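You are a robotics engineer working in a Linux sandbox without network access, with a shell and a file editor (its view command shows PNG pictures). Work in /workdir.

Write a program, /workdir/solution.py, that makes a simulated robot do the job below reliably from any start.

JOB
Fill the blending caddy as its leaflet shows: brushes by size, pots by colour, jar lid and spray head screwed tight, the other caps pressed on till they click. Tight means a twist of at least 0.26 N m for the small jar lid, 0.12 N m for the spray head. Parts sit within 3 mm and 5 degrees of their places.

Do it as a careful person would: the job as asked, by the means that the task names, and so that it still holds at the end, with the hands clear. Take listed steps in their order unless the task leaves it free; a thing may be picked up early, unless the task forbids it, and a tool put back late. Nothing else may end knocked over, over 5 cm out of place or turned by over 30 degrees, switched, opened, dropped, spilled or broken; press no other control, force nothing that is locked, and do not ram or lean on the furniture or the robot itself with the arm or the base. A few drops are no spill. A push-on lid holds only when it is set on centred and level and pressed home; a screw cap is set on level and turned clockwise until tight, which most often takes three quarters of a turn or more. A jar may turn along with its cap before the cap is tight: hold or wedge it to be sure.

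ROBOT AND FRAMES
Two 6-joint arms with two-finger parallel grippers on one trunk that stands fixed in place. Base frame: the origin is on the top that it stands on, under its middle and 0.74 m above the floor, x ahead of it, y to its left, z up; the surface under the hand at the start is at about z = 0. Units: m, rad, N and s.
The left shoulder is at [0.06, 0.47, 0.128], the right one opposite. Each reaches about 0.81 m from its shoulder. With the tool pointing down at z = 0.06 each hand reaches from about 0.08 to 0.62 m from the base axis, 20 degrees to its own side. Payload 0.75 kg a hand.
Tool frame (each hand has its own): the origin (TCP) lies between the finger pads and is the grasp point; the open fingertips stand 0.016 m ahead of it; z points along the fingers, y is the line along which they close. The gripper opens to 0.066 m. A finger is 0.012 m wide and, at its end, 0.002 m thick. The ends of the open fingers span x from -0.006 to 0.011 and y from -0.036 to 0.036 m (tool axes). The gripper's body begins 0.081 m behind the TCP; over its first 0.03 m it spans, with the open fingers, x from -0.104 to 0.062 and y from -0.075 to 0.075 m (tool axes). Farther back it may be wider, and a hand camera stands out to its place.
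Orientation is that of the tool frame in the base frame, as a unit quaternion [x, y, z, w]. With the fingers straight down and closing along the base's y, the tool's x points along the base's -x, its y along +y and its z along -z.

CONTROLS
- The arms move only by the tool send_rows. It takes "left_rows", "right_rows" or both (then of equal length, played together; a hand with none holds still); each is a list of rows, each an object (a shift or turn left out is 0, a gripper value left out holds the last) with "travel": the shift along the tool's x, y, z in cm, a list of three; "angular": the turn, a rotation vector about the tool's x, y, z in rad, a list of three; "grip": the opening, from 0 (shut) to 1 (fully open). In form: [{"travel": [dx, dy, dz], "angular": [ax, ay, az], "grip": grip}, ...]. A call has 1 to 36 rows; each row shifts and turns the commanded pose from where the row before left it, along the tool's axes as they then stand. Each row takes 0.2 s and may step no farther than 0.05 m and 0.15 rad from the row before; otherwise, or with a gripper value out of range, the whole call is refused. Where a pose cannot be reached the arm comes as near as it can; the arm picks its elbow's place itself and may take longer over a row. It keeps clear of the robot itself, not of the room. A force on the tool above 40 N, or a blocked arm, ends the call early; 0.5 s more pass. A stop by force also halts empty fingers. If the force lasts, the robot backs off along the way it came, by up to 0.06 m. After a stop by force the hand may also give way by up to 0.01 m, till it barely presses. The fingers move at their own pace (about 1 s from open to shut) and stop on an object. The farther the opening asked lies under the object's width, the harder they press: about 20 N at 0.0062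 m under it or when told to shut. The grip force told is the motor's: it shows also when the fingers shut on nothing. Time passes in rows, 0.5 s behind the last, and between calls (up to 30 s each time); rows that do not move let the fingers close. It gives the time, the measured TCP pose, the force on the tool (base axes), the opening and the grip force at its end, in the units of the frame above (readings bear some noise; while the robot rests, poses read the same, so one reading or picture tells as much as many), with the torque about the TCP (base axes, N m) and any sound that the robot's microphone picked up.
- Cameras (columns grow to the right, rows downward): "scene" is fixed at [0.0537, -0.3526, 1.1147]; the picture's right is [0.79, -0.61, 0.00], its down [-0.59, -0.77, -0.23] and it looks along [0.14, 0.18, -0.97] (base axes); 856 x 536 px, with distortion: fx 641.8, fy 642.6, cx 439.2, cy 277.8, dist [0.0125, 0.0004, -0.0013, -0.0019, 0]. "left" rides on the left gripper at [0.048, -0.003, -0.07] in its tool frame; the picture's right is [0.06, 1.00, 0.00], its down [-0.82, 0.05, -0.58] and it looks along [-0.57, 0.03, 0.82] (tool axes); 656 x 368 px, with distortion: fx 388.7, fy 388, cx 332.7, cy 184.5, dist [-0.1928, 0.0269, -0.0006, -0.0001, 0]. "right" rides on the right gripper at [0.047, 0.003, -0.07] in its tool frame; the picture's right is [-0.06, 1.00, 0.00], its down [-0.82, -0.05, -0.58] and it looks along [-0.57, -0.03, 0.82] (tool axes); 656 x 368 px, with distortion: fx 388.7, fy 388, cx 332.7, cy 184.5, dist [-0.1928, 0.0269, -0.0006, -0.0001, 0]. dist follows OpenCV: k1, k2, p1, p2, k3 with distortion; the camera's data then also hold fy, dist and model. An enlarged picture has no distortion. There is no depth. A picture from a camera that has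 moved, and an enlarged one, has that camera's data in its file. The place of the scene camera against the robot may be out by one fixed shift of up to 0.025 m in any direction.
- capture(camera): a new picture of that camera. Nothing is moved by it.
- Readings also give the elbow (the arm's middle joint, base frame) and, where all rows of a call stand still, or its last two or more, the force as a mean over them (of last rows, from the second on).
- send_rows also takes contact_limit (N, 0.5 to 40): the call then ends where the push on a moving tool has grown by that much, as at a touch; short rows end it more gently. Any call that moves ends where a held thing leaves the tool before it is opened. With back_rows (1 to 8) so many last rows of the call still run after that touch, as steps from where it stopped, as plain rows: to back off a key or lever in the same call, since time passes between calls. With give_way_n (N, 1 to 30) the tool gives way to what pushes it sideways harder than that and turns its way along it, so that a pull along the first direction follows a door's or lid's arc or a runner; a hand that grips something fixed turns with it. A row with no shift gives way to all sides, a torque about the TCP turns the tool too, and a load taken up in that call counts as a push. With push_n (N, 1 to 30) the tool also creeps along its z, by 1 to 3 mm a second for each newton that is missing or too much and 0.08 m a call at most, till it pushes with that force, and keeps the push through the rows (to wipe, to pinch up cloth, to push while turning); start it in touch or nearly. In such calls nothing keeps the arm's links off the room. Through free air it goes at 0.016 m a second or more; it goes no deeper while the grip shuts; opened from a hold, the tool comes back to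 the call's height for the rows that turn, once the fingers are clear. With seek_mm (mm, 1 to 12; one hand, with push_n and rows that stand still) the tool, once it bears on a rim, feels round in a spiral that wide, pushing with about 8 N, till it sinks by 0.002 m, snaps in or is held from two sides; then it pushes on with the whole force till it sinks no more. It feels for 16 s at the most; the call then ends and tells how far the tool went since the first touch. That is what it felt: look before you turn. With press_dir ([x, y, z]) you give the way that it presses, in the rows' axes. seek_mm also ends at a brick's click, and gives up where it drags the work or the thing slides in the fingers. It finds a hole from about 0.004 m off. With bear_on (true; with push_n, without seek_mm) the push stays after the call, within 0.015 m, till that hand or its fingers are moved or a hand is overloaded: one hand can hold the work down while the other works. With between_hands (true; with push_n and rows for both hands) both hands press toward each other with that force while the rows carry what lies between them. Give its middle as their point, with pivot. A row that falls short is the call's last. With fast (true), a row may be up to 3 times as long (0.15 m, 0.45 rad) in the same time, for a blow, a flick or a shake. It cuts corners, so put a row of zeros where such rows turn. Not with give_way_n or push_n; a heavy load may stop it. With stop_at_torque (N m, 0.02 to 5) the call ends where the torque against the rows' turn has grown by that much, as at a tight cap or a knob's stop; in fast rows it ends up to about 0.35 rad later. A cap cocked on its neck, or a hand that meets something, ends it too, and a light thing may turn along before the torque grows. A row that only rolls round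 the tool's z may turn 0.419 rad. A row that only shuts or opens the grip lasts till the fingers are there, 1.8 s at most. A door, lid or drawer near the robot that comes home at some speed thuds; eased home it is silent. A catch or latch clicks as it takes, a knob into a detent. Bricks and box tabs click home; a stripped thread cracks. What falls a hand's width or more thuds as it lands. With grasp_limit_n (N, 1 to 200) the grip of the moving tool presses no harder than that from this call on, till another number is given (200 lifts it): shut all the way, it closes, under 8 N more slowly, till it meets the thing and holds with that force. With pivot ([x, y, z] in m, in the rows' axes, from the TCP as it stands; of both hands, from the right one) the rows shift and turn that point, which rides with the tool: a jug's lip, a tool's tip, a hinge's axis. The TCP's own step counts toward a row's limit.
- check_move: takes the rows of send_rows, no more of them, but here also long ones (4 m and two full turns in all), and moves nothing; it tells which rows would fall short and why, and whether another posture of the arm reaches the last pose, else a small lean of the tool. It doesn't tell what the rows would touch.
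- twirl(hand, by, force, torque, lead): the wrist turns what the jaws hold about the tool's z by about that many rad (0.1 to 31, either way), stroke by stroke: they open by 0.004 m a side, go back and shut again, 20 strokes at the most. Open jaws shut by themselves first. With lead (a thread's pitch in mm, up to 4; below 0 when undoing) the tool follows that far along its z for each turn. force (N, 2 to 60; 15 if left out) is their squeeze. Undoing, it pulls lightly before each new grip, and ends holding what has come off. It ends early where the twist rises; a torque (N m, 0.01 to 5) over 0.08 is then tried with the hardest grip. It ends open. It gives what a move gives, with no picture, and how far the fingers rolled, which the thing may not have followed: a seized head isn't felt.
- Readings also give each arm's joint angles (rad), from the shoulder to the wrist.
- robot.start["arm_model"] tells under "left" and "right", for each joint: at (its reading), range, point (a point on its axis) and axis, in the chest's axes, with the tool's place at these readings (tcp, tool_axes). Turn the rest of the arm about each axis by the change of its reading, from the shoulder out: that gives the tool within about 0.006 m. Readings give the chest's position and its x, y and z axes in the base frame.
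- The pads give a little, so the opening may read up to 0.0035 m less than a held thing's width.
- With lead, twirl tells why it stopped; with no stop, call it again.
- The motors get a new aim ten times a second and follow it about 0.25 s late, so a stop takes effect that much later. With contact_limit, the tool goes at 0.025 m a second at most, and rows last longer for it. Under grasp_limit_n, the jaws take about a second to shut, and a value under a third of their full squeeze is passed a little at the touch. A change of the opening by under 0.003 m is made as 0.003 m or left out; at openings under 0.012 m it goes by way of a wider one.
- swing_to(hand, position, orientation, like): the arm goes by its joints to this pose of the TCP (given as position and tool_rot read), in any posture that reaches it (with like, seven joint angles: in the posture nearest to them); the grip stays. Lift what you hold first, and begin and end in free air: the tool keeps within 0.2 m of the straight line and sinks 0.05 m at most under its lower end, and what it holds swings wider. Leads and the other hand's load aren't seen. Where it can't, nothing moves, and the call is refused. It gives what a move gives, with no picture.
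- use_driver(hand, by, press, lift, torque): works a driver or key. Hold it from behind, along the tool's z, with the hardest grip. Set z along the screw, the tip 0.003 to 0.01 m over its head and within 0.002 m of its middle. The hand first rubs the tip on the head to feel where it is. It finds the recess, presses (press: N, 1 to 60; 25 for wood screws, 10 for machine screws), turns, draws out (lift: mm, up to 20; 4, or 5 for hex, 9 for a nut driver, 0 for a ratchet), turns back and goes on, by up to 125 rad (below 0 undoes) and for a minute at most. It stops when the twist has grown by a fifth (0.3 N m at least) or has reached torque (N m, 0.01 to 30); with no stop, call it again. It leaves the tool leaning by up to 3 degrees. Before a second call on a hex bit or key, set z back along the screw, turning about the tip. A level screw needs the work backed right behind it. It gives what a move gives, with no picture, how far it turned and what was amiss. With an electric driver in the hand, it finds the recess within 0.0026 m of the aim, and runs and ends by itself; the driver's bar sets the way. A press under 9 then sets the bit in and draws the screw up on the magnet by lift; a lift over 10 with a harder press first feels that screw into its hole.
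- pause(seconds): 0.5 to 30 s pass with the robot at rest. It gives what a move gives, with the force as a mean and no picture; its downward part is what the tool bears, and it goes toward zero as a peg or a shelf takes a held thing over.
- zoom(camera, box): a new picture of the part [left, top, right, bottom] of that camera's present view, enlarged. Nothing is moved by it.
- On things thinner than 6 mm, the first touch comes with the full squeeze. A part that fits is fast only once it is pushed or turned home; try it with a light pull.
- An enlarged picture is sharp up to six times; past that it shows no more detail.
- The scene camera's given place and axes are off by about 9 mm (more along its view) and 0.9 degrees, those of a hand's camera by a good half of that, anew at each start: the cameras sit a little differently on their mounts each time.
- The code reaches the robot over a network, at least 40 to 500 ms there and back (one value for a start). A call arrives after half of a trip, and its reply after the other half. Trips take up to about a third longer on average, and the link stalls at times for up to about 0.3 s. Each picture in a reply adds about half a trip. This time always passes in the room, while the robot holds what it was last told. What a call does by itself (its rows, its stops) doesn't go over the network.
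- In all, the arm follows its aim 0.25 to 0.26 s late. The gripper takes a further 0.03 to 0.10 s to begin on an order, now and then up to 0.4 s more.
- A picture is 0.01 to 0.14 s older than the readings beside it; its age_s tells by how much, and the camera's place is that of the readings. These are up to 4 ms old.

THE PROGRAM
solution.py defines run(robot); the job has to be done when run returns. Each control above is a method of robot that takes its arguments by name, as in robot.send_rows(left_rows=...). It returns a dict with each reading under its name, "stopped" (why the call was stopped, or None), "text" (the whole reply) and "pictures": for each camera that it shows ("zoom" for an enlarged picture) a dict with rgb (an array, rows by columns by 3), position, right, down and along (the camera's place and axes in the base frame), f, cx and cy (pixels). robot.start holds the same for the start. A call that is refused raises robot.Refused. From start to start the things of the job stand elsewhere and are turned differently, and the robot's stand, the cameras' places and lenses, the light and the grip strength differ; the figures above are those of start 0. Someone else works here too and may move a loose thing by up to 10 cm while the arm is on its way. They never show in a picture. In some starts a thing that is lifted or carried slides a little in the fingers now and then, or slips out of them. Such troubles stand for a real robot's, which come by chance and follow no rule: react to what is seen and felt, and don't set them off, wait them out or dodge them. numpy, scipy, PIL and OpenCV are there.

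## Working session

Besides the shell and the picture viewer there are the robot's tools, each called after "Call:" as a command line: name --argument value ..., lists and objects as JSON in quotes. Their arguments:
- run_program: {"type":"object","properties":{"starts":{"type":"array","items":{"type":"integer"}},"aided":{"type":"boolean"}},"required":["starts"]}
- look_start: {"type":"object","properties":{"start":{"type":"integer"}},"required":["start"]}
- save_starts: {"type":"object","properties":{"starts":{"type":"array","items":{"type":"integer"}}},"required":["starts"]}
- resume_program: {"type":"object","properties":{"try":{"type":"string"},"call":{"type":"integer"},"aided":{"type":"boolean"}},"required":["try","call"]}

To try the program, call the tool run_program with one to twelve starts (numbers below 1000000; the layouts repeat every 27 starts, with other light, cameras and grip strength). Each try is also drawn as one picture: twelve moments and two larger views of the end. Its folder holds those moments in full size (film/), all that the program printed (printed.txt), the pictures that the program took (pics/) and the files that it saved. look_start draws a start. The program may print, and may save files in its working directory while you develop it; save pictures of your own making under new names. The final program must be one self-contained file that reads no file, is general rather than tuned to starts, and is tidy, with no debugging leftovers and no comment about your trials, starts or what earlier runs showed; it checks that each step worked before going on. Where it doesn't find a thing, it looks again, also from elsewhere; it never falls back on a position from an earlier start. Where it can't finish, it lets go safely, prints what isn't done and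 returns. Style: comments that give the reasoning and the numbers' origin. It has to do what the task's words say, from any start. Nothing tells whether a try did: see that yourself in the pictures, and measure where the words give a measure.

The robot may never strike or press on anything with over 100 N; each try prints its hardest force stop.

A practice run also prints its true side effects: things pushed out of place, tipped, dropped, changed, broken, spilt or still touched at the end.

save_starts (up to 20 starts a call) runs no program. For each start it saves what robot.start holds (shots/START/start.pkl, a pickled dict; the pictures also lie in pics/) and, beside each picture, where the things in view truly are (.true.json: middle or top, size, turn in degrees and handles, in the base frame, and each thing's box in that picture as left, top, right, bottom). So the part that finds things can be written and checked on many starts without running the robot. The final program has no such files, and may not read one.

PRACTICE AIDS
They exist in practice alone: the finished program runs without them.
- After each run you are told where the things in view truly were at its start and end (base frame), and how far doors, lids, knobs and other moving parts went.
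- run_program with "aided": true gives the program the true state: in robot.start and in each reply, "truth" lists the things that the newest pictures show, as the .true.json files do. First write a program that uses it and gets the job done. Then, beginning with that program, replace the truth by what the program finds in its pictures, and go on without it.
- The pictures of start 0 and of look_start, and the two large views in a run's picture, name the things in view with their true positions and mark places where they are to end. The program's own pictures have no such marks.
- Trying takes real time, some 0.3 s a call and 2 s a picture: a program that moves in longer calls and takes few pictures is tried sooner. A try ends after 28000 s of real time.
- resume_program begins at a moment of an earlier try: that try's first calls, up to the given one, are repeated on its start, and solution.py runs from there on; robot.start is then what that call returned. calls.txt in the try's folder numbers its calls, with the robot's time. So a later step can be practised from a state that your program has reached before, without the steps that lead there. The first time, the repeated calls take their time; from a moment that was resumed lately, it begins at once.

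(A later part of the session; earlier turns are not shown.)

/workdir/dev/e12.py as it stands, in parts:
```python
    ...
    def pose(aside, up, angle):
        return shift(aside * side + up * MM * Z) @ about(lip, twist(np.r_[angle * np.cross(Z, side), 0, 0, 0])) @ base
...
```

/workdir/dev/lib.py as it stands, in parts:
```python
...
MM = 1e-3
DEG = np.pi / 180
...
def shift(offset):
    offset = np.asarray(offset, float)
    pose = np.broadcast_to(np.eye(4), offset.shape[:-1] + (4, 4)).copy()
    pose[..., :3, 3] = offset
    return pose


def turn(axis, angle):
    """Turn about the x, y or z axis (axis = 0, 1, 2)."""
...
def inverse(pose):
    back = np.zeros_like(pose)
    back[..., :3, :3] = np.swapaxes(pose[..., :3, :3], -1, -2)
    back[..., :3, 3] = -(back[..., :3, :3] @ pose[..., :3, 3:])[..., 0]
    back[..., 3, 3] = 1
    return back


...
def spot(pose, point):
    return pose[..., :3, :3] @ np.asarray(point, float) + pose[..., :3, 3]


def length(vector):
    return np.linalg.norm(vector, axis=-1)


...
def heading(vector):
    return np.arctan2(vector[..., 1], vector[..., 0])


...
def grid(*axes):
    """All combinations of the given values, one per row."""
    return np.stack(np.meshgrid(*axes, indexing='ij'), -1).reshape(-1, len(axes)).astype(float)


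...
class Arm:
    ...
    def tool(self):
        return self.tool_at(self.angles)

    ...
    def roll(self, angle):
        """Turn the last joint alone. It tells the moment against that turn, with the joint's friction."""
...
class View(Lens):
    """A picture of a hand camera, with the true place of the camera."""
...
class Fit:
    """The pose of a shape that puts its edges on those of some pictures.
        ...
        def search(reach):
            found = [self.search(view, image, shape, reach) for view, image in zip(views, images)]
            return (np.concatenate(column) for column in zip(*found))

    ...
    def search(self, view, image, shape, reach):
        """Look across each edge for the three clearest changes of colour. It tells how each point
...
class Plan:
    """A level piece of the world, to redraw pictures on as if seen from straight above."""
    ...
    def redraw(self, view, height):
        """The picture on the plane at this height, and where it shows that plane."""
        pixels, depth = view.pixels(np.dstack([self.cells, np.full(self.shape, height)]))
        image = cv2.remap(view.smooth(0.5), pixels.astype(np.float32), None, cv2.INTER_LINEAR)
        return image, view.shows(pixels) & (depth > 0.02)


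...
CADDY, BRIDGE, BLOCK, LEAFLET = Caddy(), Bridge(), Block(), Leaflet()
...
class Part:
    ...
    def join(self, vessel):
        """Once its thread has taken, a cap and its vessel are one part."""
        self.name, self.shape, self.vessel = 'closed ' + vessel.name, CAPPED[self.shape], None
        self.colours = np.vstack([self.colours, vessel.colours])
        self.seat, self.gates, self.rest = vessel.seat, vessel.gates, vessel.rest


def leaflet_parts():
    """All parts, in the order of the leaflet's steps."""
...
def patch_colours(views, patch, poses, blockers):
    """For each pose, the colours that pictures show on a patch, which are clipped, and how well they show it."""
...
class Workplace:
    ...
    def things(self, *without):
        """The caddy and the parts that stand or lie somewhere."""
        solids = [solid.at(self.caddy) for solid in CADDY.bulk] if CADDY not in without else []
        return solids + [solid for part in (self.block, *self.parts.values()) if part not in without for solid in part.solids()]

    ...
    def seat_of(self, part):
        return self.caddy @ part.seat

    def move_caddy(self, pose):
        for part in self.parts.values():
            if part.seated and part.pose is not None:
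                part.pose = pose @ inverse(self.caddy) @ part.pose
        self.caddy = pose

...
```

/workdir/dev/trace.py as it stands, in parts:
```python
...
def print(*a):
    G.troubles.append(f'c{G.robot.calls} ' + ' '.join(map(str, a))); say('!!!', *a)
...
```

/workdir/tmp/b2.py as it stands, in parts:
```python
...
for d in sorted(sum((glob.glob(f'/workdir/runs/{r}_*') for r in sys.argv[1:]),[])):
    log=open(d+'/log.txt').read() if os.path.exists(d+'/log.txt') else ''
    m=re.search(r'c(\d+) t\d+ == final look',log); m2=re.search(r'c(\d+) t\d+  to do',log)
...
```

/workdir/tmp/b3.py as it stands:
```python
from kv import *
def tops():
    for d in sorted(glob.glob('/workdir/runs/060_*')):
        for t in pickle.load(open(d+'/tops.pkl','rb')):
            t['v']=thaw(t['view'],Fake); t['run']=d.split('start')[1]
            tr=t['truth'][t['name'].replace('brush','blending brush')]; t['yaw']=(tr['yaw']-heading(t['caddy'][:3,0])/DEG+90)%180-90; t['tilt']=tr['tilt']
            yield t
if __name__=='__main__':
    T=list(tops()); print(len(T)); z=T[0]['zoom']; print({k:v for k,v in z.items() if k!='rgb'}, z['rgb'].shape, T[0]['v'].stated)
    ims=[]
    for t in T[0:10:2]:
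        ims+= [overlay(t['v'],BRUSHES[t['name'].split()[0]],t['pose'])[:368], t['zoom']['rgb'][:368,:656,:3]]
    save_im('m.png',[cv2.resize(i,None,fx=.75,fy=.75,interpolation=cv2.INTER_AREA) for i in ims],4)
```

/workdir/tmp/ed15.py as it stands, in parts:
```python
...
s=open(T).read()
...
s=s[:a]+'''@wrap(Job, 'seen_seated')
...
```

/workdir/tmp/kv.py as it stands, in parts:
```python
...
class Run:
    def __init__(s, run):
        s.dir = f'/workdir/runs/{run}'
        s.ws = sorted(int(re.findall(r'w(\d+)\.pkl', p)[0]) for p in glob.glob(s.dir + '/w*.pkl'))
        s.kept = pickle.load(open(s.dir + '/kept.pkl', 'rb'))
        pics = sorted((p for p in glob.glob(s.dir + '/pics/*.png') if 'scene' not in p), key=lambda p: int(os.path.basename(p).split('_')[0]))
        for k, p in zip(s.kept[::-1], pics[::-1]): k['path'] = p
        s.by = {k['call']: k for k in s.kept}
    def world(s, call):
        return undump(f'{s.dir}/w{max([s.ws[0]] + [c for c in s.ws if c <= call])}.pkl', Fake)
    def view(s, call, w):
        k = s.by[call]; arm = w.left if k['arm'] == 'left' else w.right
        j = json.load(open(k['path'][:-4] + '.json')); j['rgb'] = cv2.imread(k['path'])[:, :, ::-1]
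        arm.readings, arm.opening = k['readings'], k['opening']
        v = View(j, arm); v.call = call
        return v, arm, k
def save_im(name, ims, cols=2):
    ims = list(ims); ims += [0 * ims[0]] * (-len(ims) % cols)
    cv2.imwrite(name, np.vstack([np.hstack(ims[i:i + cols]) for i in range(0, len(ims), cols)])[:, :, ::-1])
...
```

View /workdir/tmp/m.png

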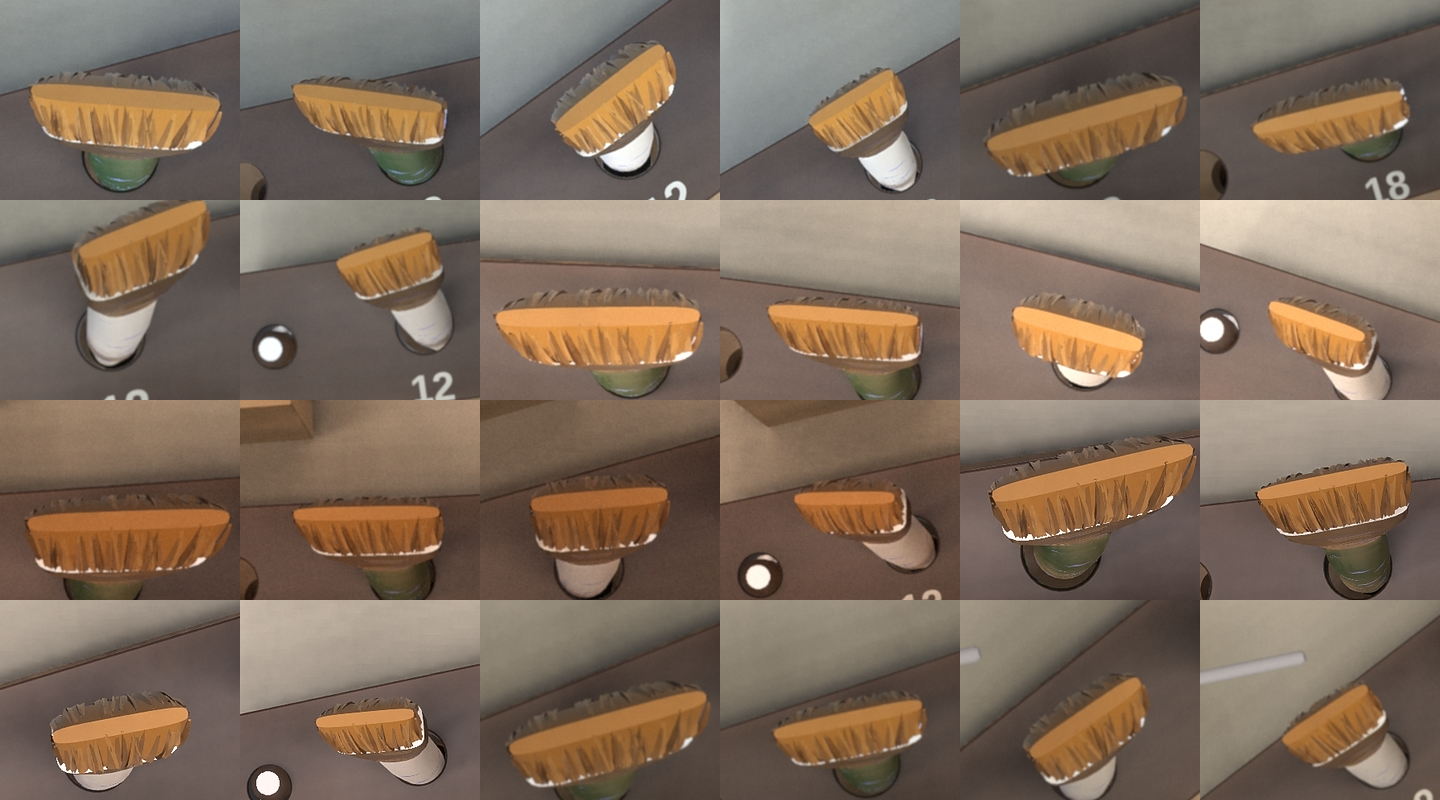

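```bash
cd /workdir/tmp; cat > b5.py <<'EOF'
from b3 import *
P=dict(tau=.02,wid=1.0,step=.15,ln=1.0,tan=.8,blur=1)
for a in sys.argv[1:]:
    if '=' in a: k,v=a.split('='); P[k]=float(v)
def bristle_end(view, shape, seat):
    top, reach = spot(seat, shape.top * Z), shape.radius + 0.014
    plan = Plan(top[:2] - reach, top[:2] + reach, P['step'] * MM)
    image, shown = plan.redraw(view, top[2]); logs = np.log(image + 10)
    rough = length(np.dstack(np.gradient(cv2.GaussianBlur(logs[..., 0], (0, 0), P['blur']))))
    even = (np.clip((logs[..., 0] - logs[..., 2]) / P['tan'], 0, 1) / (1 + (rough / P['tau']) ** 2) * shown).astype(np.float32)
    n = int(shape.radius / plan.step) + 2; cells = grid(*[np.arange(-n, n + 1) * plan.step] * 2).reshape(2 * n + 1, 2 * n + 1, 2)
    def match(angle):
        local = cells @ turn(2, angle)[:2, :2] / [P['ln'] * shape.radius, P['wid'] * MM]
        strip = np.clip((1 - np.sum(abs(local) ** 3, -1) ** (1 / 3)) * 6 + 0.5, 0, 1)
        scores = cv2.matchTemplate(even, np.float32(strip / strip.sum()), cv2.TM_CCORR)
        at = np.unravel_index(scores.argmax(), scores.shape)
        return scores.max(), angle, plan.cells[at[0] + n, at[1] + n]
    best = max((match(a) for a in np.arange(0, 180, 4) * DEG), key=lambda m: m[0])
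    return max((match(a) for a in best[1] + np.arange(-4, 4.1, .5) * DEG), key=lambda m: m[0]), even
rows=[]; ims=[]; t0=time.time()
for t in tops():
    v=t['v']; arm=v.arm; arm.readings,arm.opening=v.readings,v.opening; z=View(t['zoom'],arm); part=leaflet_parts()[t['name']]
    cf=Fit([v],CADDY,t['caddy'],[1e-4, 1e-4, 0.004, 1.2 * MM, 1.2 * MM, 0.4 * MM], (6, 4, 3, 2),[s.at(t['pose']) for s in part.shape.bulk]+[s.at(t['caddy']@leaflet_parts()['bridge'].seat) for s in BRIDGE.bulk],shift(v.tool[:3,3]*[1,1,0]))
    seat=cf.pose@part.seat; (s,a,p),even=bristle_end(z,part.shape,seat)
    off=spot(inverse(seat),[*p,0])[:2]; yaw=((a-heading(seat[:3,0]))/DEG+90)%180-90
    rows.append((t['run'],t['name'][:3],s,yaw,t['yaw'],*off*1e3,t['tilt'],cf.count,*(seat-t['caddy']@part.seat)[:2,3]*1e3)); ims.append(cv2.resize(np.uint8(np.dstack([even]*3)*255),(160,160),interpolation=cv2.INTER_AREA))
if '-v' in sys.argv:
    for a,b in zip(rows[::2],rows[1::2]): print(a[0],a[1],'sc %.2f %.2f'%(a[2],b[2]),'yaw %.1f %.1f true %.1f'%(a[3],b[3],b[4]),'top (%.1f %.1f) (%.1f %.1f) tilt %d %d'%(*a[5:7],*b[5:7],a[7],b[7]),'caddy %d %d (%.1f %.1f)'%(a[8],b[8],*a[9:]))
    save_im('m.png',ims,10)
e=np.array([r[3]-r[4] for r in rows]); print(P,'rms %.2f max %.1f'%(np.sqrt(np.mean(e**2)),abs(e).max()),'min score %.2f'%min(r[2] for r in rows),'%.0fs'%(time.time()-t0))
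EOF
OMP_NUM_THREADS=1 python3 b5.py -v
```

```text
10 bla sc 0.84 0.85 yaw -7.7 -7.8 true -7.4 top (2.0 1.9) (1.4 2.1) tilt 1 1 caddy 198 209 (-0.3 -0.3)
10 red sc 0.83 0.83 yaw 11.7 11.6 true 11.6 top (0.5 -0.4) (1.0 -0.6) tilt 0 0 caddy 254 276 (-0.7 0.0)
10 blu sc 0.79 0.84 yaw 9.7 9.7 true 9.6 top (4.7 6.8) (5.2 6.8) tilt 2 2 caddy 161 184 (-0.5 -0.2)
10 gre sc 0.65 0.66 yaw -19.9 -20.4 true -19.4 top (0.4 -0.0) (0.7 -0.3) tilt 0 0 caddy 236 261 (-0.4 -0.1)
10 whi sc 0.62 0.68 yaw 1.7 1.6 true 1.6 top (-0.4 0.2) (0.1 -0.2) tilt 0 0 caddy 171 188 (0.0 -0.4)
11 bla sc 0.86 0.86 yaw -9.6 -9.6 true -9.6 top (-1.0 -0.7) (-0.4 -0.8) tilt 0 0 caddy 193 259 (-0.1 -0.5)
11 red sc 0.79 0.82 yaw 2.4 1.3 true 1.4 top (3.7 3.4) (4.3 3.4) tilt 2 2 caddy 233 296 (-0.1 -0.3)
11 blu sc 0.70 0.72 yaw 3.9 3.3 true 3.4 top (-0.0 -0.7) (0.4 -0.8) tilt 0 0 caddy 264 295 (-0.1 -0.4)
11 gre sc 0.62 0.66 yaw -3.7 -4.2 true -3.6 top (1.2 -1.0) (1.4 -1.3) tilt 0 0 caddy 203 240 (-0.5 -0.4)
11 whi sc 0.65 0.70 yaw 8.9 8.4 true 9.4 top (6.2 5.8) (6.5 5.7) tilt 3 3 caddy 192 219 (-0.2 -0.3)
2 bla sc 0.80 0.80 yaw 0.1 0.1 true 0.1 top (-0.5 -0.4) (-0.7 -0.4) tilt 0 0 caddy 197 256 (0.0 -0.3)
2 red sc 0.71 0.73 yaw 7.0 7.1 true 7.1 top (-4.0 1.8) (-3.7 1.8) tilt 1 1 caddy 255 312 (-0.1 -0.4)
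2 blu sc 0.65 0.73 yaw -2.5 -2.9 true -2.9 top (0.4 -0.4) (0.9 -0.4) tilt 0 0 caddy 267 296 (-0.0 -0.6)
2 gre sc 0.66 0.62 yaw 2.6 2.6 true 3.1 top (0.6 -0.9) (0.9 -1.0) tilt 0 0 caddy 238 281 (-0.2 -0.6)
2 whi sc 0.64 0.58 yaw -2.4 -2.4 true -0.9 top (1.7 -1.6) (2.1 -1.6) tilt 0 0 caddy 213 229 (-0.3 -0.6)
4 bla sc 0.83 0.84 yaw -11.2 -11.2 true -11.2 top (-3.3 3.2) (-3.2 3.2) tilt 1 1 caddy 206 228 (-0.2 -0.3)
4 red sc 0.70 0.71 yaw -0.2 -0.2 true -0.2 top (-0.7 -1.4) (-0.4 -1.4) tilt 0 0 caddy 248 267 (-0.4 -0.2)
4 blu sc 0.62 0.65 yaw -2.2 -2.7 true -2.2 top (-0.7 -0.5) (-0.4 -0.7) tilt 0 0 caddy 231 250 (-0.2 -0.2)
4 gre sc 0.63 0.60 yaw -1.8 -2.7 true -2.2 top (-0.2 -0.7) (0.6 -1.1) tilt 0 0 caddy 216 285 (-0.4 -0.1)
4 whi sc 0.55 0.56 yaw -11.3 -12.7 true -11.2 top (-0.1 0.0) (0.1 -0.3) tilt 0 0 caddy 186 210 (-0.2 0.1)
7 bla sc 0.75 0.75 yaw -1.5 -1.5 true -1.5 top (-5.3 1.2) (-4.7 1.1) tilt 2 2 caddy 223 282 (-0.1 -0.1)
7 red sc 0.65 0.65 yaw -6.5 -6.5 true -6.5 top (-1.2 -1.2) (-0.6 -1.5) tilt 0 0 caddy 258 268 (-0.1 -0.0)
7 blu sc 0.63 0.61 yaw 1.0 0.5 true 0.5 top (-1.7 3.6) (-1.0 3.5) tilt 1 1 caddy 261 274 (0.0 -0.3)
7 gre sc 0.57 0.56 yaw 4.5 4.5 true 4.5 top (3.9 3.6) (4.1 3.5) tilt 2 2 caddy 263 304 (-0.2 -0.1)
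7 whi sc 0.49 0.53 yaw -6.0 -7.0 true -6.4 top (-0.2 -2.1) (0.1 -2.2) tilt 0 0 caddy 222 235 (0.3 -0.1)
8 bla sc 0.83 0.84 yaw -8.9 -8.9 true -8.9 top (0.7 -0.9) (0.1 -1.1) tilt 0 0 caddy 219 254 (-0.3 0.3)
8 red sc 0.76 0.76 yaw 2.1 2.1 true 2.1 top (0.7 -1.3) (0.4 -1.4) tilt 0 0 caddy 240 259 (-0.2 0.4)
8 blu sc 0.62 0.70 yaw 1.0 0.5 true 1.1 top (0.6 -0.8) (0.6 -0.8) tilt 0 0 caddy 240 279 (-0.2 0.3)
8 gre sc 0.59 0.65 yaw -6.4 -6.4 true -6.9 top (0.5 -1.2) (0.2 -1.3) tilt 0 0 caddy 194 248 (-0.3 0.1)
8 whi sc 0.64 0.69 yaw -3.4 -4.4 true -3.8 top (-1.2 -2.0) (-0.6 -2.3) tilt 0 0 caddy 170 167 (0.2 -0.1)
{'tau': 0.02, 'wid': 1.0, 'step': 0.15, 'ln': 1.0, 'tan': 0.8, 'blur': 1} rms 0.50 max 1.5 min score 0.49 15s
```

```bash
cd /workdir/tmp; cat > b6.py <<'EOF'
from kv import *
for d in sorted(glob.glob('/workdir/runs/060_*')+glob.glob('/workdir/runs/053_*')):
    log=open(d+'/log.txt').read()
    if not glob.glob(d+'/w*.pkl'): continue
    r=Run(os.path.basename(d))
    if '060' in d:
        pics=sorted((p for p in glob.glob(d+'/pics/*.png') if 'scene' not in p and 'zoom' not in p), key=lambda p:int(os.path.basename(p).split('_')[0]))
        for k,p in zip(r.kept[::-1],pics[::-1]): k['path']=p
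    out=[]
    for name in ('black','blue','white'):
        m=re.search(r'c(\d+) t\d+   seated %s brush (\S+) merit (\S+)'%name,log)
        if not m: continue
        c=int(m[1]); w=r.world(c); v,arm,k=r.view(c,w); p=w.parts[name+' brush']; w.move_caddy(k['caddy']); pose=w.seat_of(p)
        fit=Fit([v],p.shape,pose,[0.025, 0.025, 0.001, 2 * MM, 2 * MM, MM], (12, 8, 5, 3, 2), w.things(p), pose @ shift(p.shape.top / 3 * Z))
        col,cl,sh=patch_colours([v],p.shape.patches[0],fit.pose,fit.blockers); off=(col-p.colours[0])[sh>.3]
        out.append(f'{name} {m[2]} {m[3]} n{len(off)} '+' '.join('%.2f'%x for x in np.median(off,0)))
    print(d[14:17],d[23:],' | '.join(out))
EOF
OMP_NUM_THREADS=1 python3 b6.py
```

```text
053 28 black 62/65 0.55 n22 0.09 -0.08 -0.29 | blue 57/59 0.72 n18 0.11 -0.03 -0.24 | white 45/52 0.70 n20 -0.18 -0.18 -0.26
053 30 
053 32 black 50/55 0.53 n18 -0.08 -0.19 -0.31 | blue 53/56 0.75 n19 0.06 -0.16 -0.24 | white 49/55 0.75 n14 -0.08 -0.10 -0.16
053 33 black 53/56 0.51 n18 -0.07 -0.29 -0.47 | blue 57/60 0.72 n19 -0.07 -0.17 -0.23 | white 31/49 0.54 n17 0.05 0.04 0.00
053 36 black 41/52 0.41 n17 0.45 0.30 0.03 | blue 257/656 0.13 n12 0.38 0.05 -0.44 | white 39/51 0.54 n16 -0.31 -0.34 -0.44
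053 39 black 50/54 0.51 n19 0.23 0.13 -0.18 | blue 52/55 0.62 n19 0.02 -0.22 -0.41 | white 46/54 0.67 n15 -0.19 -0.22 -0.31
053 40 black 47/47 0.58 n18 0.19 0.05 -0.14 | blue 298/353 0.53 n24 0.49 0.84 0.56 | white 20/61 0.21 n19 -0.18 -0.19 -0.33
053 43 black 52/54 0.54 n20 0.03 -0.12 -0.26 | blue 53/55 0.73 n19 0.13 0.03 -0.14 | white 50/53 0.75 n19 -0.04 -0.05 -0.10
053 47 black 49/53 0.55 n18 0.20 0.07 -0.09 | blue 85/122 0.51 n15 -0.31 -0.30 -0.17 | white 34/46 0.64 n18 -0.05 -0.07 -0.14
053 50 black 49/56 0.45 n18 0.13 -0.03 -0.29 | blue 87/116 0.55 n15 -0.30 -0.23 -0.14 | white 38/44 0.75 n15 -0.03 -0.06 -0.08
053 53 black 38/45 0.45 n16 0.19 0.02 -0.18 | blue 48/54 0.60 n16 0.00 -0.18 -0.39 | white 43/50 0.62 n19 -0.29 -0.33 -0.41
053 54 black 57/62 0.49 n22 0.13 0.01 -0.14 | blue 51/54 0.72 n19 0.18 0.01 -0.12 | white 38/50 0.65 n19 0.04 0.00 -0.07
060 10 black 61/71 0.50 n20 0.09 -0.01 -0.17 | blue 88/119 0.58 n15 0.03 0.02 -0.00 | white 46/61 0.66 n16 -0.06 -0.04 -0.08
060 11 black 49/53 0.55 n15 -0.09 -0.17 -0.22 | blue 51/58 0.66 n19 0.01 -0.14 -0.25 | white 47/52 0.74 n20 -0.13 -0.15 -0.22
060 2 black 55/59 0.52 n19 0.24 0.14 -0.00 | blue 53/56 0.71 n18 0.28 0.15 -0.01 | white 47/58 0.63 n19 -0.07 -0.09 -0.19
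060 4 black 59/66 0.44 n18 0.07 -0.08 -0.32 | blue 53/56 0.71 n20 0.06 -0.13 -0.27 | white 40/48 0.72 n20 -0.12 -0.12 -0.17
060 7 black 56/60 0.51 n20 0.06 -0.15 -0.37 | blue 56/57 0.71 n19 -0.03 -0.24 -0.39 | white 42/43 0.78 n15 -0.14 -0.18 -0.26
060 8 black 50/56 0.50 n17 0.04 -0.08 -0.37 | blue 48/60 0.63 n19 0.02 -0.19 -0.27 | white 39/45 0.75 n17 -0.10 -0.09 -0.15
```

```bash
cd /workdir/tmp; python3 - <<'EOF'
s=open('b5.py').read()
s=s.replace("        at = np.unravel_index","        aside = np.rint(turn(2, angle)[:2, 1] * P['side'] * MM / plan.step).astype(int)\n        scores = scores - P['k'] * np.maximum(np.roll(scores, aside, (0, 1)), np.roll(scores, -aside, (0, 1)))\n        at = np.unravel_index")
s=s.replace("blur=1)","blur=1,side=2.4,k=1)").replace("shape.radius + 0.014","shape.radius + 0.016")
open('b5.py','w').write(s)
EOF
export OMP_NUM_THREADS=1; (python3 b5.py; python3 b5.py k=.7 ; python3 b5.py k=.7 tau=.012; python3 b5.py k=.7 step=.2 blur=.7 tau=.025) > b1a.txt & python3 b5.py k=.7 tau=.03;  python3 b5.py k=.7 ln=.95; python3 b5.py k=.7 wid=.8;  python3 b5.py k=.7 wid=.8 ln=.95 tau=.012; wait; cat b1a.txt
```

```text
{'tau': 0.03, 'wid': 1.0, 'step': 0.15, 'ln': 1.0, 'tan': 0.8, 'blur': 1, 'side': 2.4, 'k': 0.7} rms 12.20 max 68.1 min score 0.31 18s
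{'tau': 0.02, 'wid': 1.0, 'step': 0.15, 'ln': 0.95, 'tan': 0.8, 'blur': 1, 'side': 2.4, 'k': 0.7} rms 1.33 max 8.0 min score 0.32 17s
{'tau': 0.02, 'wid': 0.8, 'step': 0.15, 'ln': 1.0, 'tan': 0.8, 'blur': 1, 'side': 2.4, 'k': 0.7} rms 2.29 max 14.0 min score 0.32 17s
{'tau': 0.012, 'wid': 0.8, 'step': 0.15, 'ln': 0.95, 'tan': 0.8, 'blur': 1, 'side': 2.4, 'k': 0.7} rms 0.44 max 1.5 min score 0.33 18s
{'tau': 0.02, 'wid': 1.0, 'step': 0.15, 'ln': 1.0, 'tan': 0.8, 'blur': 1, 'side': 2.4, 'k': 1} rms 12.92 max 68.1 min score 0.21 17s
{'tau': 0.02, 'wid': 1.0, 'step': 0.15, 'ln': 1.0, 'tan': 0.8, 'blur': 1, 'side': 2.4, 'k': 0.7} rms 1.16 max 6.0 min score 0.31 17s
{'tau': 0.012, 'wid': 1.0, 'step': 0.15, 'ln': 1.0, 'tan': 0.8, 'blur': 1, 'side': 2.4, 'k': 0.7} rms 0.54 max 1.5 min score 0.30 17s
{'tau': 0.025, 'wid': 1.0, 'step': 0.2, 'ln': 1.0, 'tan': 0.8, 'blur': 0.7, 'side': 2.4, 'k': 0.7} rms 1.14 max 6.5 min score 0.31 12s
```

```bash
cd /workdir/tmp; export OMP_NUM_THREADS=1; (python3 b5.py k=.6 side=4.5 tau=.012 wid=.9 ln=.97; python3 b5.py k=.6 side=4.5 tau=.008 wid=.9 ln=.97; python3 b5.py k=.6 side=4.5 tau=.02 wid=.9 ln=.97; python3 b5.py k=0 tau=.012 wid=.9 ln=.97) > b1a.txt & python3 b5.py k=.6 side=4.5 tau=.012 wid=.9 ln=.97 blur=.6;  python3 b5.py k=.6 side=4.5 tau=.012 wid=.9 ln=.97 blur=1.5; python3 b5.py k=.6 side=4.5 tau=.015 wid=.9 ln=.97 step=.2 blur=.7; wait; cat b1a.txt; python3 b5.py k=.6 side=4.5 tau=.012 wid=.9 ln=.97 -v | tail -1
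```

```text
{'tau': 0.012, 'wid': 0.9, 'step': 0.15, 'ln': 0.97, 'tan': 0.8, 'blur': 0.6, 'side': 4.5, 'k': 0.6} rms 0.38 max 1.0 min score 0.44 17s
{'tau': 0.012, 'wid': 0.9, 'step': 0.15, 'ln': 0.97, 'tan': 0.8, 'blur': 1.5, 'side': 4.5, 'k': 0.6} rms 0.59 max 2.0 min score 0.30 18s
{'tau': 0.015, 'wid': 0.9, 'step': 0.2, 'ln': 0.97, 'tan': 0.8, 'blur': 0.7, 'side': 4.5, 'k': 0.6} rms 0.40 max 1.0 min score 0.37 12s
{'tau': 0.012, 'wid': 0.9, 'step': 0.15, 'ln': 0.97, 'tan': 0.8, 'blur': 1, 'side': 4.5, 'k': 0.6} rms 0.44 max 1.4 min score 0.38 17s
{'tau': 0.008, 'wid': 0.9, 'step': 0.15, 'ln': 0.97, 'tan': 0.8, 'blur': 1, 'side': 4.5, 'k': 0.6} rms 0.42 max 1.4 min score 0.33 18s
{'tau': 0.02, 'wid': 0.9, 'step': 0.15, 'ln': 0.97, 'tan': 0.8, 'blur': 1, 'side': 4.5, 'k': 0.6} rms 0.75 max 2.6 min score 0.44 18s
{'tau': 0.012, 'wid': 0.9, 'step': 0.15, 'ln': 0.97, 'tan': 0.8, 'blur': 1, 'side': 2.4, 'k': 0.0} rms 0.35 max 1.0 min score 0.42 17s
{'tau': 0.012, 'wid': 0.9, 'step': 0.15, 'ln': 0.97, 'tan': 0.8, 'blur': 1, 'side': 4.5, 'k': 0.6} rms 0.44 max 1.4 min score 0.38 18s
```

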